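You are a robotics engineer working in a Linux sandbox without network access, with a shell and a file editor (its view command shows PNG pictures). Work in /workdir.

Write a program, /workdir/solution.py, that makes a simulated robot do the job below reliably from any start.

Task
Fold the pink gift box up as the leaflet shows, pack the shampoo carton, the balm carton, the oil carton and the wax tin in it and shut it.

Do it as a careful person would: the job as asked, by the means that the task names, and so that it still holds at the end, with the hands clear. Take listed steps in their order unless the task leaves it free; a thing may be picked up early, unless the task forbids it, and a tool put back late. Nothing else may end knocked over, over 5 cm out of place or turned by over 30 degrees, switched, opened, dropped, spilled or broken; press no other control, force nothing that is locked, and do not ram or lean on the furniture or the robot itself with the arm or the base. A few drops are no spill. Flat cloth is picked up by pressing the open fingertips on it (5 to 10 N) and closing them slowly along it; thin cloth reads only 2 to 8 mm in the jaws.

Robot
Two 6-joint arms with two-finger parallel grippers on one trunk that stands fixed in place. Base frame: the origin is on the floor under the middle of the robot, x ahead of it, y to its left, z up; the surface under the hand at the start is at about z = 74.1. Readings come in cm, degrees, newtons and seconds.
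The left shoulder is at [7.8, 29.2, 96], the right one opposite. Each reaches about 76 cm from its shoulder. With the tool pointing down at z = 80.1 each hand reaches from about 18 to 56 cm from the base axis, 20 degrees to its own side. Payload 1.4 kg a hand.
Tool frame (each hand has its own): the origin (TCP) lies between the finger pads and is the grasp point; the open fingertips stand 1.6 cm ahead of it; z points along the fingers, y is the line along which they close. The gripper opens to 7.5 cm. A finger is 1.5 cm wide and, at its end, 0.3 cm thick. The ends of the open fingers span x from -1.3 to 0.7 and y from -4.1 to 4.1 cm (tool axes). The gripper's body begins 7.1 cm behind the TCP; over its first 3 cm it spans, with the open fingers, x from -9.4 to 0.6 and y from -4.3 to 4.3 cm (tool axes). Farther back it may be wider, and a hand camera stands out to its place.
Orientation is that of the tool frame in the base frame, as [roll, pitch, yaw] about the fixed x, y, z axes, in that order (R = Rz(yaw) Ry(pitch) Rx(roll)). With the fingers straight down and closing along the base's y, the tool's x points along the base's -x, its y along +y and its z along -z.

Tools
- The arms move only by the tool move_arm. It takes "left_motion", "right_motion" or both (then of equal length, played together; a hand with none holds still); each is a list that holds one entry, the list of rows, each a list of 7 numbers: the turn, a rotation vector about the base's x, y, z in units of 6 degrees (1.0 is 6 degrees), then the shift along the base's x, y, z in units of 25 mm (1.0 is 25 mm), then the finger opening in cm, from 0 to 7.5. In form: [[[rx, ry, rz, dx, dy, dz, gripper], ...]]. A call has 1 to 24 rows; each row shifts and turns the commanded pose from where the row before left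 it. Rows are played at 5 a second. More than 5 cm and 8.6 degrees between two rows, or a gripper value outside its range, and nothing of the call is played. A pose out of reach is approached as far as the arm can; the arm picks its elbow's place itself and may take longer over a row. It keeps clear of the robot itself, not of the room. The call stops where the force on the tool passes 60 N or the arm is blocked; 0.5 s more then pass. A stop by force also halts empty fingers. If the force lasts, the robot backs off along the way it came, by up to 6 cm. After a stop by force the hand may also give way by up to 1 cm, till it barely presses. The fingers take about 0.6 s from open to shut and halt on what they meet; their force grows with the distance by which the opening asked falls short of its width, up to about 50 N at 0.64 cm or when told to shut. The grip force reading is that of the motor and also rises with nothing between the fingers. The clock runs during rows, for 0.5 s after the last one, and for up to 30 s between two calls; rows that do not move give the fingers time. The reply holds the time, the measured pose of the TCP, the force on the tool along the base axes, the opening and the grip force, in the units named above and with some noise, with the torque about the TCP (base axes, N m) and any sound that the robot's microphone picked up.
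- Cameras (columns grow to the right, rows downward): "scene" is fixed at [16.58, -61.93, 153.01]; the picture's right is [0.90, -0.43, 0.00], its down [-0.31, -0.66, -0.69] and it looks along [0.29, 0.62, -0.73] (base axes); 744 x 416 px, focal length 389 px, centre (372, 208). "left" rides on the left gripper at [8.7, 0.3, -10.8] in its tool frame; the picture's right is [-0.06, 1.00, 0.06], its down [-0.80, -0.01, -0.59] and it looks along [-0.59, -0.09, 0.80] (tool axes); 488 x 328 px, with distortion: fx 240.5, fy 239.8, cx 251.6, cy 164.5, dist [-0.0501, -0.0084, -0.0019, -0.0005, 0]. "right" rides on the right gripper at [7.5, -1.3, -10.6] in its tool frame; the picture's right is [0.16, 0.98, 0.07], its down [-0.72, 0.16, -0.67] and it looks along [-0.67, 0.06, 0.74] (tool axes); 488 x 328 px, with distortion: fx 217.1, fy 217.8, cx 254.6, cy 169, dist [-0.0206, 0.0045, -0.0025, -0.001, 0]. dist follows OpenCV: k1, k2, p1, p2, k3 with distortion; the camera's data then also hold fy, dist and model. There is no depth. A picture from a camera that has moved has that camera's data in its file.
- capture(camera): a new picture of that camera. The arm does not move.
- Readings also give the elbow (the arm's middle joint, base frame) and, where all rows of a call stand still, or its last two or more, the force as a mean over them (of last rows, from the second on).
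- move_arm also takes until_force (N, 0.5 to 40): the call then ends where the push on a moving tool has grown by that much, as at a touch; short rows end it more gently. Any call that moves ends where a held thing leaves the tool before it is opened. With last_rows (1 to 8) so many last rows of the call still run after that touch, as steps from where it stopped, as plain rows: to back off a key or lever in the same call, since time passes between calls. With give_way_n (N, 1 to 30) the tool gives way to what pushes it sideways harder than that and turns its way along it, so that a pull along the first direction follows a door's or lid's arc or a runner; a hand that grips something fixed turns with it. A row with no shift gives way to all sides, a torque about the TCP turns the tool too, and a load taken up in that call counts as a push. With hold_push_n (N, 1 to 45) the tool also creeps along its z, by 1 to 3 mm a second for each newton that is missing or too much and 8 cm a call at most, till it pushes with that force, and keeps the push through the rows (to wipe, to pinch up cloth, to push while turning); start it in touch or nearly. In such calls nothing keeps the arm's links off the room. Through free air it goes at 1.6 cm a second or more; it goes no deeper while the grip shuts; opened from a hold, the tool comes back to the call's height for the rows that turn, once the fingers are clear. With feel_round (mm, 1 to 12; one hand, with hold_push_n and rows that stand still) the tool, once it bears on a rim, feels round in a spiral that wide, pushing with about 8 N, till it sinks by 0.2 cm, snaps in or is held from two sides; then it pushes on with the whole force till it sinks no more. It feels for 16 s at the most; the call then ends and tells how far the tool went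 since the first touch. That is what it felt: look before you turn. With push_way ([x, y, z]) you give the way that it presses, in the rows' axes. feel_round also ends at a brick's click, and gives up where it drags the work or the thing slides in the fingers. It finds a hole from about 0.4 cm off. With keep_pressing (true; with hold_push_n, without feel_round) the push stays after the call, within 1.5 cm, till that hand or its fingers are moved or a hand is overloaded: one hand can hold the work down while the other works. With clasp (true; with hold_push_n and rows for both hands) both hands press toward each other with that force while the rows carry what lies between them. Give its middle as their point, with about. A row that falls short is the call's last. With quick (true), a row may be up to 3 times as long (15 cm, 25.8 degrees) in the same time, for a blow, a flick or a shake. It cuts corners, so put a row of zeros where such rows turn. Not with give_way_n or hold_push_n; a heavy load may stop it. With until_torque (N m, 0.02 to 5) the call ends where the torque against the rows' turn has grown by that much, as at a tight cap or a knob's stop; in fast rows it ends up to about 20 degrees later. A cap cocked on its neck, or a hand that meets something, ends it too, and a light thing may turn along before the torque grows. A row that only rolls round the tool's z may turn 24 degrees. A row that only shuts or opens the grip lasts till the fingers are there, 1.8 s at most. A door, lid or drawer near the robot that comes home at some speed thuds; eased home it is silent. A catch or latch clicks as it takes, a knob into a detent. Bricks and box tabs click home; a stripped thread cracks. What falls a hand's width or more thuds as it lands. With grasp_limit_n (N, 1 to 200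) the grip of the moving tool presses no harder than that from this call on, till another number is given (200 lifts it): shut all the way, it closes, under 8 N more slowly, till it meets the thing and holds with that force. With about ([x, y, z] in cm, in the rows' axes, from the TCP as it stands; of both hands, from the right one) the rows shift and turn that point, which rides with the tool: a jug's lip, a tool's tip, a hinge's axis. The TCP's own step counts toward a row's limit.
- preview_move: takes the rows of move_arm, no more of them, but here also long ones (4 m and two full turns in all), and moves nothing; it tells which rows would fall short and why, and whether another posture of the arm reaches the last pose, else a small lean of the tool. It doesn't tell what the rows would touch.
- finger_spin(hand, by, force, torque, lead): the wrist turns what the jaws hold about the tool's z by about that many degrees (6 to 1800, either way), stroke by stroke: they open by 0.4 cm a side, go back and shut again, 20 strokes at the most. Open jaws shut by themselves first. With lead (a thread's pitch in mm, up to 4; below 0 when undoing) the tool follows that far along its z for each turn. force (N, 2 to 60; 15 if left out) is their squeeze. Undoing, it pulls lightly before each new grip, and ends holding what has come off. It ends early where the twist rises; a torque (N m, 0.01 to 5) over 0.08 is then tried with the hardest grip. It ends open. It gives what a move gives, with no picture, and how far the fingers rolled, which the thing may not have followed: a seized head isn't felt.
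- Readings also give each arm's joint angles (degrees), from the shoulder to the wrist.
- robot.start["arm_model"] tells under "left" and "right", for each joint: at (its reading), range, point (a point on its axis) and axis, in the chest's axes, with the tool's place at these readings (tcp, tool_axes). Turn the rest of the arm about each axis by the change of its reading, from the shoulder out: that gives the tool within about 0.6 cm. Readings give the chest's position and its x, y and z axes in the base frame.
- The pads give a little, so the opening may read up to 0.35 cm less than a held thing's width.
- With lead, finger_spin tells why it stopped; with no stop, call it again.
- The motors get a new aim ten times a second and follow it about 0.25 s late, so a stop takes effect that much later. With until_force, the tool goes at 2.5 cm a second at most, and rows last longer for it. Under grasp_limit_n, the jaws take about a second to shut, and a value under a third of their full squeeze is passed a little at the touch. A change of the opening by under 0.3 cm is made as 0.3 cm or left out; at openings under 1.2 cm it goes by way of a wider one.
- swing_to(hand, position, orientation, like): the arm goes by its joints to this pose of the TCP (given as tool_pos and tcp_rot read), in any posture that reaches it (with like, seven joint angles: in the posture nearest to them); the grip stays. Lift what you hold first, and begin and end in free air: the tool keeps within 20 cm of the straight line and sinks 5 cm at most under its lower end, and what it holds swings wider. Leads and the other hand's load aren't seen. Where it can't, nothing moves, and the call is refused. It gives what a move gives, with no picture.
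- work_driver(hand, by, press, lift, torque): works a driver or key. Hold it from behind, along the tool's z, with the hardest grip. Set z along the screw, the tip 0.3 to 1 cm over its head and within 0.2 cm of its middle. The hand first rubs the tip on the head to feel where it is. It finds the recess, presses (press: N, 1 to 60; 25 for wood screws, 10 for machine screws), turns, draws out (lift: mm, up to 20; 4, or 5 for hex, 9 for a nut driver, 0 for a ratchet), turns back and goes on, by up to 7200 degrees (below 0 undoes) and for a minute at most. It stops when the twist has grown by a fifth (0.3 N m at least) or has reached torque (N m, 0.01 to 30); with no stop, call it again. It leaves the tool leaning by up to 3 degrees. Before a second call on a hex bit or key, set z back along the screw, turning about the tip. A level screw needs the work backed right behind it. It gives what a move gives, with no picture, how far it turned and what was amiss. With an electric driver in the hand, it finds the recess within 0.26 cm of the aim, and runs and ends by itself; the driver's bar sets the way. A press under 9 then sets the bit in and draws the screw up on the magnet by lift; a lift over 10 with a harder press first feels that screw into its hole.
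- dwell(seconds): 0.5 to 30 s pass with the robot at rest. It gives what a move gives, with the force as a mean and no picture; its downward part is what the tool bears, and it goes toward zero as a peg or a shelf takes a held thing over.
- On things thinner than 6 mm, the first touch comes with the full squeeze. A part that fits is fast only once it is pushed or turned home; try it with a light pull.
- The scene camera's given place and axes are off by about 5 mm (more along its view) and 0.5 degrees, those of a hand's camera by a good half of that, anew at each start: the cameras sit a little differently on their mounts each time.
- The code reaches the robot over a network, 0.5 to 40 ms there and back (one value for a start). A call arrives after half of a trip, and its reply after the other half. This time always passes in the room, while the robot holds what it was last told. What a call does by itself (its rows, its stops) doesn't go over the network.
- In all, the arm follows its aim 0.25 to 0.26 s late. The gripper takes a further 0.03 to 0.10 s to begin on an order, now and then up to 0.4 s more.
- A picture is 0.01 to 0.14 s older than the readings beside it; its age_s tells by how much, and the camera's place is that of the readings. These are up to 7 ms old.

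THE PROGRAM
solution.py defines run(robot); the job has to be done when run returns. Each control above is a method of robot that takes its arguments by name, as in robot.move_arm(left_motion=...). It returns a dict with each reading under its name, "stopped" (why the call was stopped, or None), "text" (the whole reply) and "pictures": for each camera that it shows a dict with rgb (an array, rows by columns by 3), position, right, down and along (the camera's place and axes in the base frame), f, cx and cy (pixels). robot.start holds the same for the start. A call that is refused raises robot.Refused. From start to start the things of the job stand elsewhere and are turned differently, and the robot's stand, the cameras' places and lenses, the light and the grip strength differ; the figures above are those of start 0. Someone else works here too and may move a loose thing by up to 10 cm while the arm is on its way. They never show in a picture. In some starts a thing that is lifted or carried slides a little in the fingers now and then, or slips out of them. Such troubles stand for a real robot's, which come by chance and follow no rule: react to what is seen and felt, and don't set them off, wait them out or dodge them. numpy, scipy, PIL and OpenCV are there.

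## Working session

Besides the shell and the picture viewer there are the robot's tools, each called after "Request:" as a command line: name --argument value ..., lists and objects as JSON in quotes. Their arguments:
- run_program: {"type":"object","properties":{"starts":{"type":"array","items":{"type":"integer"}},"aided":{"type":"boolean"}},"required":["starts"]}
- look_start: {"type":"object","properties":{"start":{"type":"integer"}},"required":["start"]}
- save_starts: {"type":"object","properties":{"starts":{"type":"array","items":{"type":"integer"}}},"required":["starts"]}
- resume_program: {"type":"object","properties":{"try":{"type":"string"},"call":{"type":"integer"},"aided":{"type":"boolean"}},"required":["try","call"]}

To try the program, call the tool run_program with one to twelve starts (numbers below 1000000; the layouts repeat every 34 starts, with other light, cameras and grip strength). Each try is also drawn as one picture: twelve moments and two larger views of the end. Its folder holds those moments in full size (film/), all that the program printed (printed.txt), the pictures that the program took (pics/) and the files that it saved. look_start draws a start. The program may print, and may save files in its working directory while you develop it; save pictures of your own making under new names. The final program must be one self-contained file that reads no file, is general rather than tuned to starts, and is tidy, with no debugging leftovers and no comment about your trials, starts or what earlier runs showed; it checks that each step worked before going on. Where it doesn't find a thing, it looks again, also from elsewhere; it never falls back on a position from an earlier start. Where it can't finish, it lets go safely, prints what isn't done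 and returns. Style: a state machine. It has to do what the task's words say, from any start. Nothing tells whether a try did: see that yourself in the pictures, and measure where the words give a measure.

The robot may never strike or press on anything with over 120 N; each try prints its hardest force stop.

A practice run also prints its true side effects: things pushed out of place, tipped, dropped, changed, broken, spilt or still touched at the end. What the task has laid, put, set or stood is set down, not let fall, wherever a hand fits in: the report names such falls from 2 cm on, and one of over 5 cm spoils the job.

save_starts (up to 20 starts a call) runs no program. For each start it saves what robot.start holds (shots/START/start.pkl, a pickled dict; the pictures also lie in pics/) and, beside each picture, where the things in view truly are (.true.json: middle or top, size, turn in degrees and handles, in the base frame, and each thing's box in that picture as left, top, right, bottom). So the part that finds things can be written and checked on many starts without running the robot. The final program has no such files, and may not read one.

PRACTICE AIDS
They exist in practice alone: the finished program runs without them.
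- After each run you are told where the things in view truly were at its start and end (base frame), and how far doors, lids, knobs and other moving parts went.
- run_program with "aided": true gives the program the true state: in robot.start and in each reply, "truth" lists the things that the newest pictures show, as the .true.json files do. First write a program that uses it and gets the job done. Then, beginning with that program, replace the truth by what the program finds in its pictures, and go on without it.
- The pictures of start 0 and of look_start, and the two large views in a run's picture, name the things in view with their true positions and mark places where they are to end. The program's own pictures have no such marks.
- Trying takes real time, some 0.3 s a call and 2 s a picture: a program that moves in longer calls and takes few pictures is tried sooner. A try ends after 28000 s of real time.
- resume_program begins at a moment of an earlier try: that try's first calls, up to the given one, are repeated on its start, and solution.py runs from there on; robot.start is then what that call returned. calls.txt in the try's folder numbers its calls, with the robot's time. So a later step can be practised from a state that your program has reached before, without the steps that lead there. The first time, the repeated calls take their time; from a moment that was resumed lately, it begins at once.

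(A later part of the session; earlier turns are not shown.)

```bash
cd /workdir && sed -n 400,700p src/g_fold.py; cat dev/hook.py; cat dev/xl.py; cat mk.py
```

```text
        arm.go(stance.pinch(x, -5, WIDE, 0), stance.pinch(x, -5, WIDE, 5), speed=0.3)
        for tilt in range(-5, 4):
            arm.go(stance.pin(x, tilt, WIDE, press), speed=0.5)
            lowest = min(lowest, stance.where(arm)[1])
            if stance.where(arm)[1] > lowest + 0.15:
                break
        return tilt - (stance.where(arm)[1] - lowest) / WIDE / RAD

    def crack(self, stance, length, rise):
        """Lifts a flat flap's edge by friction, so far that its crease gives. After slips it presses and draws harder."""
        arm, stance = self.arms[stance.hand], stance.on_corner()
        press, draw = ((33, 4), (36, 7), (39, 10))[min(self.slips, 2)]
        x = length - 7.1 + 0.3 * (self.slips % 4 == 3)
        level = self.straddle(stance, x, press) - 0.3
        arm.go(stance.pin(x, level, WIDE, press))
        arm.go(stance.pin(x, level, 7, press)._replace(grip=6.1), rest=3, grasp_limit_n=0.45 * press)
        low = stance.where(arm)[1]
        for turns in range(18):
            inward = np.clip(draw + 8 * (stance.where(arm, INNER)[0] - x + 0.2), 2, draw)
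            arm.nip()
            arm.go(*[stance.pry(arm, turn, inward, press) for turn in (0.3, 1.5, 2.7)])
            press -= turns > 6
            if stance.where(arm)[1] > low + rise or turns > 1 and arm.squeeze < 1.5 or arm.width < length + 0.3:
                break
        arm.go(stance.pry(arm, 0, 0, 25)._replace(grip=min(arm.width + 1, WIDE)))
        self.let_go(stance, stance.where(arm, INNER)[0], heading(stance.where(arm) - stance.where(arm, INNER)))

    def let_go(self, stance, x, tilt):
        self.arms[stance.hand].glide(stance.pinch(x, tilt, WIDE, 0), stance.step(x + 0.3, 2.5, 26, WIDE, INNER),
                                     speed=1.5, grasp_limit_n=200)
        self.world.loosen_box(0.5, 2)

    def gauge(self, stance, step=None):
        """Looks from here and from over the inner side of the crease, or the step, since one view can't tell a flap's angle."""
        arm, first = self.arms[stance.hand], self.picture(stance.hand)
        arm.glide(step or stance.step(max(stance.where(arm, INNER)[0], -3), 3, 0, WIDE, INNER))
        self.inspect([stance.hand, "scene"], [first])
        if self.world.match < 0.35:
            raise Setback("the box does not look as it should")

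    def ratchet(self, stance, length, top, press=24):
        """Takes a flap whose edge is off the table as far over as one pinch can, up to the top angle."""
        arm, start, upright = self.arms[stance.hand], self.world.angle(stance.crease), min(top, 100)
        edge = behind(length, start)
        x = max(max(edge[0], 0.3) + 0.5 - WIDE, -length - 0.8)
        level = np.interp(edge[1], (1, 2, 4), (-4, -1, 5))
        radius = min(length - 1.2, 0.15 - 0.5 * x)

        def on_edge(angle, tilt):
            return (behind(length, angle) - (x, BOARD)) @ (cos(tilt), sin(tilt))

        arm.settle(stance.step(x, 1.1, level, WIDE, INNER))
        arm.go(stance.pinch(x, level, WIDE, 0), stance.pinch(x, level, WIDE, press))
        if start < 70:
            arm.go(stance.pinch(x, level, 6.9, press, 0.8), rest=2, grasp_limit_n=0.45 * press)
            for tilt in (14, 28):
                width = arm.width - 0.6
                arm.go(stance.pinch(x, tilt, width, press, min(1.2, width - on_edge(upright + 10, 28))), speed=0.5)
            while on_edge(upright + 5, 28) < arm.width < width - 0.5:
                width = arm.width - 0.5
                arm.go(stance.pinch(x, 28, width, press, 0.8), speed=0.5, rest=1)
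        if start >= 70 or arm.width < on_edge(100, 28):
            path = [stance.bend(x, radius, angle, press) for angle in np.linspace(100, top if radius > 1.9 else 120, 6)]
            arm.go(*path, speed=0.5, rest=1, grasp_limit_n=0.7 * press)
            arm.go(*path[::-1], speed=0.5)
        arm.go(stance.pinch(x, 20, WIDE, press), speed=0.5, grasp_limit_n=200)
        self.let_go(stance, x, 20)

    def flap_options(self, name, alongs, length=None, whole=True):
        """Ranked stances for lifting a flap's edge and, if whole, for working it right over."""
        length, back = length or flap_length(name), self.world.angle("back")
        return self.rank([(cost + 2 * (not -5 < s.lean < 22), s.hand, [
            s.step(length - 7, 7, 0, WIDE, INNER), s.pin(length - 7.1, -5, WIDE, 33), s.pin(length - 7, 26, 6.5, 27)]
            + whole * [s.bend(-length - 0.8, 0.55 + length / 2, angle, 24) for angle in (126, 170)]
            + ([self.on_lid(s, back).raised(3)] if back > 5 else []), s)
            for cost, s in self.stances(name, alongs)], self.standing(but="back" if "lid" in lineage(name) else name))

    def on_lid(self, stance, back):
        """The inner finger over its place on the lid, when the back wall is at this angle and the lid in proportion."""
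        world, step = self.world, stance.step(flap_length(stance.crease) - 7, 2.5, -4.4, WIDE, INNER)
        place = apply(inv(world.box()) @ step.T, step.point)
        lid = world.poses(changes={"back": back, "lid": world.angle("lid") * back / max(world.angle("back"), 1)})["lid"]
        return step._replace(T=tool_at(step.T[:3, :3], apply(lid, place), step.point)).raised(back / 12)

    def bear_down(self, stance):
        """Brings the springy lid down near the table with the inner finger."""
        world = self.world
        self.arms[stance.hand].glide(*[self.on_lid(stance, back) for back in np.linspace(world.angle("back"), 0, 4)], speed=1.2)
        for name in ("back", "lid"):
            world.expect(name, min(world.angle(name), 6), 4)

    def ear_stance(self, name):
        end = np.sign(PANELS[name].crease[1])
        places = [(x, -end * y) for x in (0, -4, 4) for y in (3, 10.5, 16)]

        def plan():
            options = []
            for hand, turn, skew, lean in itertools.product(HANDS, (90, -90), (0, -12, 12), (16, 26, 36)):
                s = Astride(self.world, hand, name, turn, skew, lean)
                steps = [s.poke(-45).raised(6), s.poke(-45), s.poke(100, 2), s.swing(30), s.swing(90, 2), s.swing(180)]
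                options.append((0.1 * abs(skew) + 0.04 * (36 - lean), hand, steps, s))
            return self.choose(self.rank(options, self.loose(), self.standing()), self.holds(places))

        return self.arrange(plan)

    def poke_ear(self, stance):
        arm, start = self.arms[stance.hand], min(self.world.angle(stance.ear) - 24, -42)
        arm.glide(stance.poke(start).raised(5))
        self.look([stance.hand])
        arm.settle(stance.poke(start))
        arm.go(*[stance.poke(angle, 2) for angle in np.linspace(start + 20, 80, 6)], speed=0.6)
        arm.go(*[stance.poke(angle) for angle in (50, 20)])

    def turn_ear(self, stance, top):
        """Swings an ear in, and pinches it toward its side wall up to the top angle."""
        arm, start = self.arms[stance.hand], self.world.angle(stance.ear) - 25
        arm.glide(stance.swing(start).raised(4))
        self.look([stance.hand])
        arm.settle(stance.swing(start))
        arm.go(*[stance.swing(angle, 1.5) for angle in np.linspace(start, 110, 5)], stance.swing(130, 1.5, 0.5), speed=0.6)
        arm.go(stance.swing(145, 0, 0.1), stance.swing(top, 0, 0.1), speed=0.3, rest=2, grasp_limit_n=25)
        arm.go(stance.swing(135, 0, 0.1), *[stance.swing(angle) for angle in (110, 90, 70)], speed=0.6, grasp_limit_n=200)

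    def front_stance(self):
        def plan():
            works = self.rank([(cost, s.hand, [s.scoop(11, 0).raised(11), s.scoop(11, 0), s.scoop(9.7, 95), s.clamp(20, -35, 0, down=15),
                                               s.clamp(0, 26, 0, down=18), s.sweep(20, 55, 0, 2), s.prop(90), s.sleeve(1, 1, 14),
                                               s.sleeve(10, 3)], s)
                               for cost, s in self.stances("front", (0, -2, 2))], self.loose(), self.standing("front"))
            return self.choose(works, self.holds([(x, y) for x in (0, -3, 3) for y in (3.5, 5)]))

        return self.arrange(plan, 7, -7.5)

    def scoop_front(self, stance):
        """Gets a finger under the lifted front edge, and raises the three front panels by it."""
        arm, length = self.arms[stance.hand], stance.polar("inner", -17.9)[0]
        arm.settle(stance.scoop(11.2, 0).raised(0.5))
        arm.go(stance.step(10.6, 0, -25, 3, force=(0, -2)))
        arm.follow([stance.scoop(length, angle, 4) for angle in range(6, 99)], 1, 8, 1.3)

    def curl_front(self, stance):
        """Clamps the inner wall and the rim and turns them together, since a stiff rim would keep the tabs from going home."""
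        arm, radius = self.arms[stance.hand], WALL
        arm.go(stance.scoop(9.7, 70), stance.clamp(52, -35, 3.5, 7.5), stance.clamp(45, -35, 3, radius), speed=0.8)
        for grip in (2.5, 1.5):
            radius += WALL - 0.25 - norm(stance.where(arm, 0) - (0, MID))
            arm.go(stance.clamp(45, -35, grip, radius), speed=0.4, rest=1)
        arm.go(stance.clamp(45, -35, 0, radius), speed=0.3, rest=3, grasp_limit_n=35)
        if not 0.13 < arm.width < 0.9:
            raise Setback("the front wall did not come up")
        arm.follow([stance.clamp(wall, -35, 0) for wall in range(45, 2, -1)], 4, 18)
        arm.go(*[stance.clamp(0, tilt, 0, down=18) for tilt in (-20, 0, 26)], speed=0.5, rest=1)
        arm.go(stance.clamp(25, 22, 0), stance.clamp(55, 22, 0), speed=0.6)
        arm.go(stance.clamp(38, 5, 3.5), stance.step(3.2, 10.5, 0, 3.5, 0), grasp_limit_n=200)

    def roll_front(self, stance):
        """Pushes the front wall upright by the inner wall, and rolls that over the ears and down."""
        arm, wall, over = self.arms[stance.hand], min(self.world.angle("front"), 55), min(self.front_roll(), 95)
        arm.glide(self.over(stance.sweep(wall, over, outside=2.2)))
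        arm.settle(stance.sweep(wall, over, outside=2.2))
        arm.go(stance.sweep(wall, over), *[stance.sweep(angle, over + 8, 3) for angle in np.linspace(wall + 8, 70, 4)], speed=0.6)
        arm.follow([stance.prop(angle) for angle in range(42, 92)], 3, 8)
        for over, down in ((95, 2), (115, 5), (135, 8), (152, 8)):
            arm.go(stance.roll(over, down), speed=0.3, rest=1, grasp_limit_n=20)

    def front_roll(self):
        return self.world.angle("rim") + self.world.angle("inner")

    def seat_front(self, stance):
        """Pinches the rolled wall shut. The tabs drag on the floor, less with each pinch, and then drop into the slots."""
        arm = self.arms[stance.hand]
        for squeeze in (30, 45, 50, 50, 50):
            arm.go(stance.sleeve(0.9, 3.0, 2), speed=0.4, rest=1)
            if stance.where(arm)[1] > 3.4:
                break
            arm.go(stance.sleeve(1.1, 0), speed=0.25, rest=4, grasp_limit_n=squeeze)
            if arm.width < 0.98 or self.tabs_clicked():
                break
        shut = 0.5 < arm.width < 1.3 and stance.where(arm)[1] < 3.4
        for tilt in (0, 7, 14, 20):
            if shut and not self.tabs_clicked():
                arm.go(stance.sleeve(1.1, 0.3 * (tilt == 0), 5, tilt), speed=0.3, rest=2, grasp_limit_n=22)
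        arm.go(stance.sleeve(1.1, max(arm.width, 2.5), 2), speed=0.2, rest=1)
        arm.relax()
        arm.go(stance.step(0.75, max(stance.where(arm)[1], 1.8), 0, 6.8), speed=0.5, grasp_limit_n=200)
        if not shut:
            raise Setback("the front wall did not roll over")

    def press_tabs(self, x, most):
        """Presses on the rolled wall from above, ever harder, till the tabs click."""
        hold, = self.arrange(lambda: self.best(self.rim_holds([x], 28)))
        arm = self.arms[hold.hand]
        self.alone(hold.hand, hold.step())
        self.look([hold.hand])
        self.press(hold, 10)
        for force in range(14, most + 1, 4):
            _, across, above = arm.miss(hold.step()) @ self.world.box()[:3, :3]
            if not self.tabs_clicked() and above > -0.7 and abs(across) < 0.55:
                arm.go(hold.step(-force * EZ), speed=0.3, rest=2)
        self.release(hold)
        self.inspect()

    def tabs_clicked(self):
        return sum(arm.clicks for arm in self.arms.values()) >= 2

    def lid_options(self, length, last, alongs=(0, -2, 2)):
        return self.rank([(cost + 0.3 * abs(s.along), s.hand, [
            s.heave(length + 3, 0).raised(7), *[s.heave(length, angle) for angle in (0, 20, 48)], s.heave(8.8, 30), s.heave(8.8, 102),
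            *[s.lower(angle, angle / 9) for angle in (30, 66, 90) if angle <= last]], s)
            for cost, s in self.stances("back", alongs, (-12, 4, 20, 35))], self.loose(), self.standing("back"))

    def raise_lid(self, stance, panel, y):
        """Lifts the lid by its far end, slides in under it, and pushes it close to its hinge till the back wall stands."""
        arm, (length, start) = self.arms[stance.hand], stance.polar(panel, y)
        outside = stance.heave(max(length, stance.polar("flap", 32)[0]) + 3.3, min(start, 40) - 3)
        arm.glide(self.over(outside))
        arm.settle(outside.raised(0.5))
        arm.go(outside._replace(force=-2 * EZ), speed=0.3)
        clear = arm.miss(outside)[2] + 0.25   # slanted fingertips would jam on the table
        if clear > 1.5:
            raise Setback("something is in the way behind the lid")
        arm.go(outside.raised(clear), *[stance.heave(length - 0.6, angle).raised(clear)
                                        for angle in np.linspace(min(start, 40) + 1, 48, 10)], speed=0.7)
        arm.go(stance.heave(14, 40), stance.heave(8.8, 30), speed=0.8)
        arm.go(*[stance.heave(8.8, angle, 2.5) for angle in np.linspace(40, 102, 7)], speed=0.5, rest=1)
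        self.world.loosen_box(0.6, 2)
        self.look(doubts={"back": (12, 92), "lid": (8, 64)})


# ======== dev hook
import pickle, base64, zlib, traceback, time
np.set_printoptions(suppress=True, linewidth=200, precision=2)
SHORT = {"left side":"side-","right side":"side+","left front ear":"front ear-","right front ear":"front ear+","left back ear":"back ear-","right back ear":"back ear+","front wall":"front","wall top":"rim","inner wall":"inner","back wall":"back","lid":"lid","left lid wing":"wing-","right lid wing":"wing+","lid flap":"flap"}
AB = {n: n.replace("front ear", "fe").replace("back ear", "be").replace("side", "s").replace("wing", "w") for n in NAMES}
class Dev:
    ang = {}; box = None; things = {}; calls = 0; clock = 0; verbose = True; rig = None; looks = []; cheat = True; said = {}; keep = True; fine = ()
def P(*a, files=("out.txt", "full.txt")):
    for n in files:
        with open(n, "a") as f: f.write(" ".join(str(x) for x in a) + "\n")
def V(*a): P(*a, files=("full.txt",))
def dnote(r):
    for t in r.get("truth") or []:
        n = t["name"].replace("pink gift box ", "")
        if n in SHORT: Dev.ang[SHORT[n]] = t["now"]
        elif n == "pink gift box": Dev.box = t
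        else: Dev.things[n] = t
    Dev.clock = r.get("clock", Dev.clock)
def differs(n, a):
    b = Dev.said.get(n, 0)
    if n != "box": return abs(a - b) >= 2
    return b == 0 or (abs(np.array(a.replace("t", "").split(","), float) - np.array(b.replace("t", "").split(","), float)) > (0.25, 0.25, 1.5, 1.5)).any()
def tstr(full=False):
    now = {AB[n]: int(round(a)) for n, a in Dev.ang.items()}
    if Dev.box: now["box"] = "%.1f,%.1f,%.0f,t%s" % (*Dev.box["centre"][:2], Dev.box["yaw"], Dev.box["tilt"])
    s = " ".join(f"{n}={a}" for n, a in now.items() if (a != 0 if full else differs(n, a)))
    Dev.said.update({n: a for n, a in now.items() if full or differs(n, a)})
    return s
class Spy:
    def __init__(s, r): s._r = r; s.start = r.start; s.Refused = r.Refused; dnote(r.start)
    def __getattr__(s, n):
        def f(**kw):
            Dev.calls += 1
            r = getattr(s._r, n)(**kw); dnote(r)
            if n != "capture":
                for l in r["text"].split("\n"):
                    if not l.startswith(("clock", "left_", "right_", "chest")) and "joints allow" not in l and "stops so far" not in l: P("  >>", l[:200])
            return r
        return f
_go = Arm.move
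def go(self, steps, *a, **kw):
    try: _go(self, steps, *a, **kw)
    finally:
        if steps:
            B = inv(self.world.box()); s = steps[-1]; t = tstr()
            (P if Dev.verbose > (not t) else V)(f"  {self.hand[0]}", apply(B @ self.place(), s.point).round(1), "m", (B[:3, :3] @ self.miss(s)).round(1), "F", (B[:3, :3] @ -self.force).round().astype(int), "g%.1f/%.0f" % (self.width, self.squeeze), t, *["%.1f" % a for n, a in sorted(Dev.ang.items()) if AB[n] in Dev.fine])
Arm.move = go
_look = Rig.look
def slim(v):
    return dict(camera=v.camera, T=v.T, pic=v.pic, free=np.packbits(v.free), read=v.read, bend=v.bend)
_vi = View.__init__
def vi(self, camera, picture, gains=1):
    _vi(self, camera, picture, gains); self.pic = dict(picture, gains=gains); self.pic["rgb"] = cv2.imencode(".png", np.asarray(picture["rgb"], np.uint8))[1]
View.__init__ = vi
def look(self, cameras=(*HANDS, "scene"), doubts=None, earlier=()):
    W = self.world; x0, P0 = W.x.copy(), W.P.copy()
    views = _look(self, cameras, doubts, earlier)
    if Dev.keep: Dev.looks.append(dict(views=[slim(v) for v in (*earlier, *views)], ck=pickle.dumps(snap(self)), x=x0, P=P0, x1=W.x.copy(), doubts=doubts, ang=dict(Dev.ang), box=Dev.box, things=dict(Dev.things), mounts=W.mounts, call=Dev.calls))
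    hit, due = map(np.array, W.support(views, W.x, 1.5, False))
    bad = {n: (round(W.angle(n)), round(a)) for n, a in Dev.ang.items() if abs(W.angle(n) - a) > 5 + 12 * (a < 0) or n in "&".join(doubts or {}).split("&")}
    e = W.x[:4] - [*Dev.box["centre"][:2], Dev.box["foot_top_z"][0], Dev.box["yaw"]] if Dev.box else W.x[:4]
    loud = bad or Dev.verbose > 1 or abs(e[:3]).max() > 2.5 or hit.sum() < 0.5 * due.sum()
    (P if loud else V)(f" look#{len(Dev.looks)-1} c{Dev.calls}", "".join(c[0] for c in cameras), "%.2f" % (hit.sum() / (due.sum() + 1)), e.round(1), " ".join(f"{AB[n]}:{a}/{b}" for n, (a, b) in bad.items()))
    if Dev.cheat:
        for n, (a, b) in bad.items():
            if abs(a - b) > 6: W.expect(n, b, 2)
    return views
Rig.look = look
def snap(rig):
    return dict(world={k: v for k, v in rig.world.__dict__.items() if k not in ("goods", "packed")}, goods={n: tuple(g) for n, g in rig.world.goods.items()}, packed={n: tuple(g) for n, g in rig.world.packed.items()},
             arms={h: {k: (v and tuple(v) if k == "carried" else v) for k, v in a.__dict__.items() if k not in ("robot", "world", "mate")} for h, a in rig.arms.items()},
             rig={k: v for k, v in rig.__dict__.items() if k not in ("robot", "world", "arms")}, ang=Dev.ang, box=Dev.box, things=Dev.things, calls=Dev.calls)
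def checkpoint(rig, tag):
    pickle.dump(snap(rig), open(f"ck_{tag}.pkl", "wb")); P(f"CK {tag} c{Dev.calls} t={Dev.clock:.0f}", tstr(True))
def restore(cls, robot):
    d = pickle.loads(zlib.decompress(base64.b64decode(CK)))
    rig = cls.__new__(cls); rig.__dict__.update(d["rig"]); rig.robot = robot
    rig.world = World(None); rig.world.__dict__.update(d["world"]); rig.arms = {}
    rig.world.goods = {n: Good(*g) for n, g in d["goods"].items()}
    rig.world.packed = {n: Good(*g) for n, g in d.get("packed", {}).items()}
    for h in HANDS:
        a = rig.arms[h] = Arm.__new__(Arm); a.clicks = 0; a.__dict__.update(d["arms"][h]); a.robot, a.world, a.carried = robot, rig.world, a.carried and Good(*a.carried)
    for h in HANDS: rig.arms[h].mate = rig.arms[OTHER[h]]
    if any(len(r) > 2 for r in rig.doubts.values()): rig.doubts = {}
    Dev.ang, Dev.box, Dev.things, Dev.calls = d["ang"], d["box"], d["things"], d["calls"]; tstr()
    return rig
def short(s): return None if s is None else " ".join(str(np.round(x, 1).tolist() if isinstance(x, (float, tuple)) else x) for x in s[1:])
def run(robot):
    try: main(Spy(robot))
    except Halt: pass
    except Exception: P(traceback.format_exc()[-900:])
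    P(f"END call {Dev.calls} t={Dev.clock:.0f}", tstr(True))
    pickle.dump(Dev.looks, open("looks.pkl", "wb"))
_attempt = attempt
class Halt(Exception): pass
Dev.until = None; Dev.fails = 0; Dev.maxfails = 99; Dev.ck = True
def attempt(job, step):
    t = time.process_time(); P("==", step.__name__)
    try: step(job); ok = True
    except (Setback, job.robot.Refused) as e: P("SETBACK", str(e)[:200], traceback.extract_tb(e.__traceback__)[-1].name, [f.name for f in traceback.extract_tb(e.__traceback__)[1:4]]); ok = False
    if ok and Dev.ck and step.__name__ != "recover": checkpoint(job, step.__name__)
    P("   cpu %.0f" % (time.process_time() - t))
    Dev.fails += not ok
    if Dev.fails > Dev.maxfails or (ok and step.__name__ == Dev.until): raise Halt
    return ok
def trace(cls, *names):
    for n in names:
        def f(self, *a, _f=getattr(cls, n), _n=n, **k):
            P(" ", _n, *[short(x) if isinstance(x, (Stance, Astride, Hold)) else x.name if isinstance(x, Good) else x.hand if isinstance(x, Arm) else np.round(x, 1) if isinstance(x, (float, np.ndarray)) else x for x in a]); return _f(self, *a, **k)
        setattr(cls, n, f)
trace(Folder, "drag", "slide", "crack", "ratchet", "poke_ear", "turn_ear", "scoop_front", "roll_front", "seat_front", "curl_front", "press_tabs", "raise_lid", "press", "bear_down")
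trace(Packer, "pick", "stow", "draw_near", "set_down"); trace(Job, "bend_flap", "spread")
#!/usr/bin/env python3
import sys,glob,zlib,base64,py_compile,pickle
s="".join(open(f).read() for f in sorted(glob.glob('/workdir/src/[a-z]_*.py')))
if len(sys.argv)>1:
    s+=open('/workdir/dev/hook.py').read()+open('/workdir/dev/xl.py').read();ck=None
    if len(sys.argv)>2:
        d=glob.glob('/workdir/runs/%s*'%sys.argv[2]);d=min(d,key=len)
        ck=pickle.load(open(d+'/looks.pkl','rb'))[int(sys.argv[3])]['ck'] if sys.argv[3].isdigit() else open(d+'/ck_%s.pkl'%sys.argv[3],'rb').read()
        print(d.split('/')[-1],'call',pickle.loads(ck)['calls']);ck=base64.b64encode(zlib.compress(ck))
    s+="CK = %r\nSTART = %r\n"%(ck,sys.argv[4] if len(sys.argv)>4 else "SURVEY")+open('/workdir/dev/%s.py'%sys.argv[1]).read()
open('/workdir/solution.py','w').write(s);py_compile.compile('/workdir/solution.py',doraise=True)
import os
if os.environ.get('U'): s=s.replace('Dev.until = None\n','Dev.until = %r\n'%os.environ['U']);open('/workdir/solution.py','w').write(s)
exec(compile(s,'solution.py','exec'),{'__name__':'x'})
```

```bash
cd /workdir && ls runs | grep -E "^10[5-9]"; cat dev/x1.py; cat f.sh g.sh; for s in 22 23; do echo "--- $s"; d=$(ls -d runs/108_start$s* | head -1); awk '/== fold_tucks/{f=1} f' $d/out.txt | grep -v "^  [lr] " | head -48 | cut -c1-170; done
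```

```text
105_start1
105_start15
105_start17
105_start18
105_start20
105_start21
105_start5
105_start6
106_start1
107_start1
108_start22
108_start23
108_start24
108_start25
108_start26
108_start27
108_start28
108_start6
def main(robot):
    Dev.cheat = False; Dev.verbose = 0; Dev.maxfails = 7; Dev.until = None
    work(restore(Job, robot) if CK else Job(robot), State[START])
#!/bin/bash
sed 's/  */ /g; s/\[ /[/g; s/ \]/]/g' $(ls -d /workdir/runs/${1}* | awk '{print length, $0}' | sort -n | head -1 | cut -d' ' -f2)/full.txt | sed -n "/look#$2 /,/look#$3 /p" | cut -c1-140
# g.sh [run] : lines with changes of truth, from the newest (or that) run
d=$(ls -d /workdir/runs/${1:-[0-9]}* | tail -1); [ -n "$1" ] && d=$(ls -d /workdir/runs/${1}* | awk '{print length, $0}' | sort -n | head -1 | cut -d' ' -f2)
sed 's/  */ /g; s/\[ /[/g; s/ \]/]/g' $d/full.txt | grep -v "^ [lr] .*/[0-9]* $" | cut -c1-150
--- 22
== fold_tucks
  press left [0.0, -3.0, 0.3] 90 20 6.0 12
  bear_down right flap 0 90 12
  ratchet right flap 0 90 12 3.8 110
 look#76 c764 rs 0.93 [-0.3 -0.   0.2  0.5] back:2/38 flap:35/33
  ratchet right flap 0 90 12 3.8 110
 look#77 c778 rs 0.92 [-0.3  0.   0.2  0.4] back:2/38 flap:59/59
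 look#78 c784 lrs 0.86 [-0.3 -0.1  0.2  0.5] lid:6/5 back:2/2
  press left [0.0, -3.0, 0.3] 90 20 6.0 12
  bear_down right wing+ -2 -90 19
  crack right wing+ -2 -90 19 3.8 2.7
 look#81 c816 rs 0.88 [-0.3 -0.1  0.2  0.1] w+:19/18
  ratchet right wing+ -2 -90 19 3.8 178
 look#82 c831 rs 0.89 [-0.3 -0.1  0.2  0.3] w+:60/61
  ratchet right wing+ -2 -90 19 3.8 178
 look#83 c844 rs 0.87 [-0.2 -0.1  0.2  0.7] w+:95/96
 look#84 c850 lrs 0.85 [-0.2 -0.1  0.2  0.8] lid:3/5 back:4/2
  press left [0.0, -3.0, 0.3] 90 20 6.0 12
  bear_down right wing- -2 90 4
  crack right wing- -2 90 4 3.8 2.7
 look#87 c889 rs 0.80 [-0.2 -0.1  0.2 -0. ] w-:26/20
  ratchet right wing- -2 90 4 3.8 178
 look#88 c903 rs 0.84 [-0.2 -0.   0.2  0.1] w-:38/40
  ratchet right wing- -2 90 4 3.8 178
 look#89 c917 rs 0.88 [-0.2 -0.1  0.3  0. ] w-:95/95
 look#90 c923 lrs 0.85 [-0.2 -0.   0.3  0.2] lid:7/5 back:1/2
CK fold_tucks c923 t=1272 w+=96 be+=91 fe+=90 s+=89 lid=5 back=2 flap=59 front=90 rim=80 inner=99 s-=89 be-=92 fe-=90 w-=95 box=45.2,8.4,171,t0
   cpu 29
== pack
  drag [ 45.8   8.  157. ]
  pick balm carton Grasp(hand='right', turn=180, lean=30)
  >> stopped in row 5 (right hand): the held thing left the tool; the commanded pose is now the measured one
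SETBACK the right arm was stopped after_stop ['pack', 'f', 'pick']
   cpu 4
== recover
 look#95 c968 lrs 0.82 [-0.5 -0.   0.2  0.2] lid:6/6 back:4/3
 look#96 c973 lr 0.85 [-0.4 -0.   0.2 -0. ] lid:9/6 back:2/3
   cpu 10
== pack
  pick balm carton Grasp(hand='right', turn=180, lean=30)
  stow Grasp(hand='right', turn=180, lean=30)
  pick shampoo carton Grasp(hand='left', turn=0, lean=0)
  stow Grasp(hand='left', turn=180, lean=0)
  pick oil carton Grasp(hand='right', turn=180, lean=20)
  stow Grasp(hand='right', turn=180, lean=20)
  pick wax tin Grasp(hand='left', turn=330, lean=0)
  stow Grasp(hand='left', turn=150, lean=0)
 look#112 c1086 l 0.84 [-0.2 -0.1  0.2 -0.1] flap:45/59
--- 23
== fold_tucks
 look#73 c723 lrs 0.82 [-0.2  0.  -0.1  0.4] rim:80/92 inner:99/88
  press right [0.0, -3.0, 0.3] 90 20 6.0 12
  bear_down left flap 0 -90 12
  ratchet left flap 0 -90 12 3.8 110
 look#74 c744 ls 0.85 [-0.2 -0.  -0.1  0.3] rim:80/92 inner:99/88 flap:58/60
 look#75 c750 lrs 0.87 [-0.2  0.  -0.1  0.3] rim:80/92 inner:99/88 back:1/2 lid:6/5
 look#76 c754 lrs 0.86 [-0.2  0.  -0.1  0.2] rim:80/92 inner:99/88
  press right [0.0, -3.0, 0.3] 90 20 6.0 12
  bear_down left wing+ 2 -90 -3
  crack left wing+ 2 -90 -3 3.8 2.7
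 look#77 c759 l 0.87 [-0.2 -0.  -0.1 -0.1] rim:80/92 inner:99/88
 look#78 c777 ls 0.87 [-0.1  0.  -0.1  0.2] rim:80/92 inner:99/88 w+:-1/0
  crack left wing+ 2 -90 -3 3.8 2.7
 look#79 c779 l 0.88 [-0.1  0.  -0.1  0.1] rim:80/92 inner:99/88
 look#80 c804 ls 0.86 [-0.1 -0.  -0.   0.1] rim:80/92 inner:99/88 w+:11/11
  ratchet left wing+ 2 -90 -3 3.8 178
 look#81 c817 ls 0.86 [-0.1 -0.  -0.   0.1] rim:80/92 inner:99/88 w+:27/29
  ratchet left wing+ 2 -90 -3 3.8 178
 look#82 c830 ls 0.89 [-0.1 -0.  -0.   0.3] rim:80/92 inner:99/88 w+:94/95
 look#83 c836 lrs 0.85 [-0.1  0.  -0.   0.2] rim:80/92 inner:99/88 back:2/2 lid:6/5
 look#84 c840 lrs 0.88 [-0.1  0.  -0.   0.2] rim:80/92 inner:99/88
  press right [0.0, -3.0, 0.3] 90 20 6.0 12
  bear_down left wing- -2 90 4
  crack left wing- -2 90 4 3.8 2.7
 look#85 c845 l 0.74 [-0.1  0.  -0.   0.4] rim:80/92 inner:99/88
 look#86 c867 ls 0.88 [-0.2  0.  -0.  -0. ] w-:15/18 rim:80/92 inner:99/88
  ratchet left wing- -2 90 4 3.8 178
 look#87 c883 ls 0.84 [-0.1  0.  -0.  -0.1] w-:31/34 rim:80/92 inner:99/88
  ratchet left wing- -2 90 4 3.8 178
 look#88 c898 ls 0.81 [-0.2  0.  -0.  -0.3] w-:88/93 rim:80/92 inner:99/88
  ratchet left wing- -2 90 4 3.8 178
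 look#89 c909 ls 0.83 [-0.2  0.  -0.  -0.1] w-:100/100 rim:80/92 inner:99/88
 look#90 c915 lrs 0.85 [-0.1  0.  -0.   0. ] rim:80/92 inner:99/88 back:1/2 lid:6/5
CK fold_tucks c915 t=1270 fe-=90 s-=90 be-=96 w-=100 front=89 rim=92 inner=88 back=2 lid=5 fe+=90 flap=59 w+=95 s+=89 be+=90 box=41.5,-8.9,2,t0
   cpu 37
== pack
 look#91 c918 lrs 0.86 [-0.2  0.  -0.   0. ] rim:80/92 inner:99/88
  pick balm carton Grasp(hand='left', turn=0, lean=10)
  stow Grasp(hand='left', turn=180, lean=10)
 look#92 c934 l 0.83 [-0.2  0.   0.   0. ] rim:80/92 inner:99/88
 look#93 c938 l 0.89 [-0.2  0.   0.   0. ] rim:80/92 inner:99/88
 look#94 c949 ls 0.92 [-0.1  0.   0.   0.1] rim:80/92 inner:99/88
 look#95 c952 lrs 0.92 [-0.1 -0.   0.   0.1] rim:80/92 inner:99/88
  pick shampoo carton Grasp(hand='right', turn=180, lean=0)
  stow Grasp(hand='right', turn=0, lean=0)
 look#96 c965 r 0.77 [-0.1 -0.   0.   0.1] rim:80/92 inner:99/88
 look#97 c969 r 0.77 [-0.1 -0.   0.   0.1] rim:80/92 inner:99/88
```

```bash
cd /workdir && for s in 22 ; do echo "--- $s"; d=$(ls -d runs/108_start$s* | head -1); awk '/== shut/{f=1} f' $d/full.txt | sed 's/  */ /g; s/\[ /[/g; s/ \]/]/g' | head -110 | cut -c1-150; done
```

```text
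--- 22
== shut
 r [-0.3 33.5 7.4] m [-0.3 0.1 -0.1] F [1 0 -1] g0.1/0 
 l [0. -12.4 8.] m [0. -0.2 0.1] F [1 0 0] g0.2/0 
 look#114 c1102 lrs 0.90 [-0.2 -0.2 0.2 -0.2] 
 l [0.2 -9.6 1.1] m [0.2 0.1 0.1] F [0 0 0] g0.2/0 
 l [0.2 -9.6 0.8] m [0.2 0.1 -0.2] F [-1 0 0] g0.2/0 
 l [0.1 -9.7 0.9] m [0.1 0. -0.1] F [-1 0 0] g0.2/0 
 l [0.2 -9.1 0.2] m [0.2 -0.3 0.] F [-2 -2 -6] g0.1/0 
 raise_lid right back 0 90 4 lid 28.2
 r [0.1 32.9 7.3] m [0.1 0.1 -0.3] F [1 0 0] g0.1/0 
 r [-0.1 32.7 1.3] m [-0.1 -0.1 0.2] F [0 0 0] g0.1/0 
 r [0. 32.7 1.2] m [0. -0.1 0.1] F [-1 0 0] g0.1/0 
 r [0.3 33.1 0.2] m [0.3 0.3 -0.4] F [0 -1 0] g0.1/0 
 r [0.1 20. 12.7] m [0.1 0.1 -0.1] F [0 -1 1] g0.1/0 lid=22 box=46.1,8.9,157,t0
 r [0.2 14.4 3.1] m [0.2 -0. 0.1] F [0 -2 -2] g0.1/0 lid=24 back=22
 r [0.1 6.2 7.6] m [0.1 -0.7 0.7] F [1 -2 -1] g0.1/0 lid=31 back=88
 look#115 c1117 lrs 0.85 [-0.3 -0.2 0.2 1.] lid:32/31 back:87/88
 r [0.3 13.9 8.3] m [0.3 -0. -0.2] F [0 0 2] g0.1/0 lid=17 back=48
 r [0.1 3. 7.9] m [0.1 -0.2 0.6] F [-3 -3 -3] g6.2/1 lid=60 back=91
 l [-0.5 -8.9 0.5] m [-0.2 -0.3 0.2] F [-3 -1 -1] g0.2/0 
 l [-0.1 -12.2 9.2] m [-0.1 0. 0.2] F [-1 -1 1] g0.2/0 
 look#116 c1125 lrs 0.86 [-0.2 -0.1 0.2 0.7] lid:61/60 back:90/91
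 r [0.1 3. 7.4] m [0.1 0. 0.5] F [-2 -3 -3] g6.2/1 lid=65
 look#117 c1129 lrs 0.85 [-0.2 -0.1 0.2 0.6] lid:65/65 back:91/91
 bend_flap right back 0 90 4 left front 0 -90 35 70.5 1.5
 l [0.1 -8.4 11.2] m [0.1 -0.1 -0.] F [-2 -1 1] g0.2/0 
 l [0. -8.4 11.2] m [0. -0.1 0.] F [0 0 1] g0.2/0 
 look#118 c1132 l 0.85 [-0.2 -0.1 0.2 0.6] 
 l [-0.1 -8.6 9.9] m [-0.1 -0.1 0.1] F [-1 -1 -1] g0.2/0 
 l [0.1 -8.1 8.9] m [0. -0.2 0.1] F [-1 0 -2] g0.2/0 lid=67 flap=66
 r [0. 2.9 7.3] m [0.1 0. 0.4] F [1 -3 -2] g6.2/1 
 l [0.1 -7.9 8.4] m [0. -0.4 0.1] F [-1 2 -1] g0.2/0 flap=74
 r [0. 2.9 7.3] m [0.1 -0. 0.5] F [1 -4 -2] g6.2/1 
 l [0. -7.6 8.] m [-0. -0.6 0.] F [0 3 -2] g0.2/0 flap=82
 r [0.2 2.5 7.4] m [0.2 -0.4 0.5] F [2 -1 0] g6.2/1 flap=90 box=46.4,9.3,156,t0
 l [-0.4 -7.6 8.] m [-0.5 -1.1 0.1] F [0 2 -1] g0.2/0 flap=93
 r [0.2 2.2 7.3] m [0.2 -0.7 0.5] F [-2 -6 1] g6.3/2 flap=99 box=46.5,9.6,156,t0
 l [-0.5 -7.7 7.9] m [-0.5 -1.1 0.2] F [-1 3 -1] g0.1/0 
 r [0.2 2.2 7.4] m [0.2 -0.7 0.5] F [1 -1 1] g6.2/2 
 look#119 c1146 lrs 0.78 [-0.2 -0.2 0.2 0.4] flap:99/99
 l [-0.1 -7.3 7.9] m [-0.5 -0.8 0.2] F [2 4 -1] g0.2/0 flap=95
 r [0.1 2.4 7.3] m [0.1 -0.5 0.4] F [-1 -7 0] g6.3/2 flap=106 box=46.9,10.1,156,t0
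 l [-0.2 -7.4 7.9] m [-0.6 -0.8 0.1] F [0 2 -1] g0.1/0 
 r [0.1 2.4 7.3] m [0.1 -0.6 0.4] F [-1 -4 0] g6.2/1 
 look#120 c1153 lrs 0.78 [-0.2 -0.2 0.2 0.3] flap:106/106
 l [2.3 -3.3 6.2] m [1.8 3.2 -0.8] F [1 3 0] g0.1/0 lid=72 back=85 flap=140 be-=89 box=46.1,10.8,162,t0
 r [0.3 3. 7.4] m [0.3 0.1 0.9] F [-1 -10 -5] g6.2/0 
 l [2.9 -3. 5.3] m [2.4 3.6 -0.8] F [-1 2 -1] g0.1/0 lid=69 back=87 flap=138
 r [0.3 2.6 7.5] m [0.3 -0.1 1.2] F [-3 -12 -5] g6.2/0 
 l [3.2 -2.9 4.6] m [2.7 3.8 -0.6] F [0 5 -1] g0.1/0 
 r [0.2 2.5 7.5] m [0.2 -0.1 1.6] F [1 -3 -5] g5.9/0 lid=72 flap=136
 l [1.3 -8.8 6.7] m [0.8 0.1 -1.1] F [1 0 2] g0.2/0 flap=67
 r [0.2 2.1 7.4] m [0.1 -0.4 2.4] F [0 -4 -9] g5.9/0 lid=69 back=90 flap=63
 l [0.6 -9.1 11.1] m [-0. -1.4 0.6] F [1 3 -1] g1.8/0 lid=82 back=86 flap=-76 box=46.4,10.5,161,t0
 look#121 c1165 lrs 0.69 [-0.2 -0.3 0.2 0.1] lid:82/82 flap:90/-76
 l [-0.8 -8.5 10.5] m [-1.4 -0.7 1.] F [1 3 -3] g1.8/0 lid=84 flap=-87
 l [-0.8 -8.3 10.5] m [-1.4 -0.6 1.] F [2 1 -1] g1.8/0 flap=-89
 l [-0.8 -8. 10.4] m [-1.4 -0.3 0.9] F [3 3 -2] g1.8/0 flap=-93
 l [1.7 -8.3 3.9] m [1.1 -0.5 -1.1] F [2 4 -8] g1.8/0 w+=94 lid=95 back=88 flap=-112 box=45.9,10.3,163,t0
 r [-0.5 5.9 5.5] m [-0.1 0.3 0.1] F [3 5 -1] g5.9/0 
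 r [-0.5 5.8 10.4] m [0. -0. -0.1] F [0 1 0] g7.5/0 
 l [1.8 -7.7 3.9] m [0.1 -0.3 -0.] F [-1 2 -5] g1.8/0 
 l [4.8 -7.1 8.1] m [3. 0.6 -2.4] F [0 0 4] g1.8/0 flap=-103 box=42.8,11.1,162,t8
 look#122 c1176 lrs 0.47 [0.5 -3. -1.5 -0.3] lid:70/96 back:86/87 flap:90/-103
SETBACK the lid does not stay shut shut ['shut']
 cpu 23
== recover
 l [5.3 -7.4 5.9] m [1.9 0.3 -1.1] F [0 0 3] g1.8/0 w+=90 w-=90
 r [-3.7 4.8 9.7] m [0.2 0. -0.2] F [3 2 0] g7.5/0 
 l [6.1 -7. 5.4] m [0.8 0.5 -0.5] F [-1 0 2] g5.3/0 
 r [-3.5 4.8 9.3] m [0.2 0. -0.3] F [3 6 0] g7.5/0 
 r [-3.3 4.9 9.8] m [0.2 0.1 -0.5] F [0 0 0] g7.5/0 
 l [7.8 -6.9 12.3] m [1.7 0.1 -1.2] F [0 0 6] g5.3/0 flap=-112
 r [-3. 45.2 18.] m [-0.2 -0.3 0.6] F [-1 0 1] g7.5/0 
 l [19.1 -22.7 17.9] m [-0.7 0.2 0.5] F [1 0 3] g5.3/0 flap=-110
 look#123 c1187 lrs 0.17 [-3.4 -1.5 -1.5 10.3] w+:97/90 lid:96/95 back:94/87 flap:90/-110 w-:97/89
 l [4.3 -20.6 15.4] m [-0.3 0. -0.] F [-1 -1 0] g1.0/30 flap=-103 rim=83 inner=96
 r [0.2 12.7 15.2] m [0.2 -0.4 -0.2] F [2 3 -1] g0.6/0 
 look#124 c1192 lr 0.11 [0.5 -16.1 -5.7 351.5] w+:97/90 lid:88/96 back:80/87 flap:90/-103 w-:97/89
 look#125 c1195 lrs 0.13 [0.3 -16.3 -5.8 351.2] w+:96/90 lid:90/96 back:76/87 flap:90/-104 w-:97/89
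 cpu 35
== fold_tucks
CK fold_tucks c1195 t=1637 w+=90 be+=91 fe+=90 s+=90 lid=96 back=87 flap=-104 front=89 rim=84 inner=95 s-=90 be-=89 fe-=90 w-=89 box=38.9,25.6,-179,t2
 cpu 0
== pack
CK pack c1195 t=1637 w+=90 be+=91 fe+=90 s+=90 lid=96 back=87 flap=-104 front=89 rim=84 inner=95 s-=90 be-=89 fe-=90 w-=89 box=38.9,25.6,-179,t29
 cpu 0
== shut
 drag [45.3 8. 171.]
 r [1.5 46.2 17.4] m [0.1 0.3 -0.] F [0 0 -1] g0.6/0 
 l [7.2 4.4 8.7] m [-2. 0.4 0.2] F [2 -1 2] g3.5/0 box=25.5,10.5,83,t26
 look#126 c1199 ls 0.14 [-3.9 -3.5 1.4 71.] lid:89/96 back:79/87 flap:90/-104 w-:97/89
 look#127 c1201 ls 0.31 [-4.2 -4.9 1.4 79.1] lid:66/96 back:98/87 flap:90/-104 w-:96/89
SETBACK the box has been moved look_again ['shut', 'arrange', 'move_box']
 cpu 17
== recover
 l [-9.7 -2.8 9.7] m [-0.3 0.2 0.2] F [-3 1 4] g3.5/0 flap=-106 box=25.7,10.0,82,t26
 r [-22.6 37. 17.5] m [-0. 0.1 -0.] F [-1 0 1] g0.6/0 
 l [-11.3 -2.5 10.2] m [-1.5 0.2 0.4] F [-2 2 2] g6.9/0 flap=-110 box=25.6,9.7,82,t26
 r [-22.6 37.1 17.4] m [0. 0. -0.] F [1 0 0] g4.1/0 
 r [-22.3 37. 17.3] m [0.2 -0.1 -0.1] F [-3 0 1] g4.1/0 
 l [-11.8 -2.4 10.4] m [-0.5 0.2 0.2] F [-1 1 4] g6.9/0 box=26.0,9.3,81,t25
 l [0.1 -32.2 17.2] m [0.6 -0.1 -0.2] F [0 -2 3] g6.9/0 box=32.2,28.8,-179,t32
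 look#128 c1211 lrs 0.08 [-10.8 -21. -5.3 344.5] lid:48/96 back:92/87 flap:90/-110 w-:96/89
 l [5.8 -20.1 15.7] m [0.2 0.2 0.3] F [2 0 0] g1.0/31 flap=-105 rim=87
 r [-2.9 12.5 15.8] m [-0. -0.2 0.4] F [0 0 1] g0.6/0 inner=92
 look#129 c1216 lr 0.19 [-1.1 -15.6 -5.1 341.9] w+:95/89 lid:65/96 back:99/87 flap:90/-104 rim:80/87 inner:99/92 w-:97/89
 look#130 c1219 lrs 0.15 [-1. -15.6 -5.2 342.2] w+:95/89 lid:66/96 back:97/87 flap:90/-104 rim:80/87 inner:99/92 w-:98/89
 cpu 24
== fold_tucks
```

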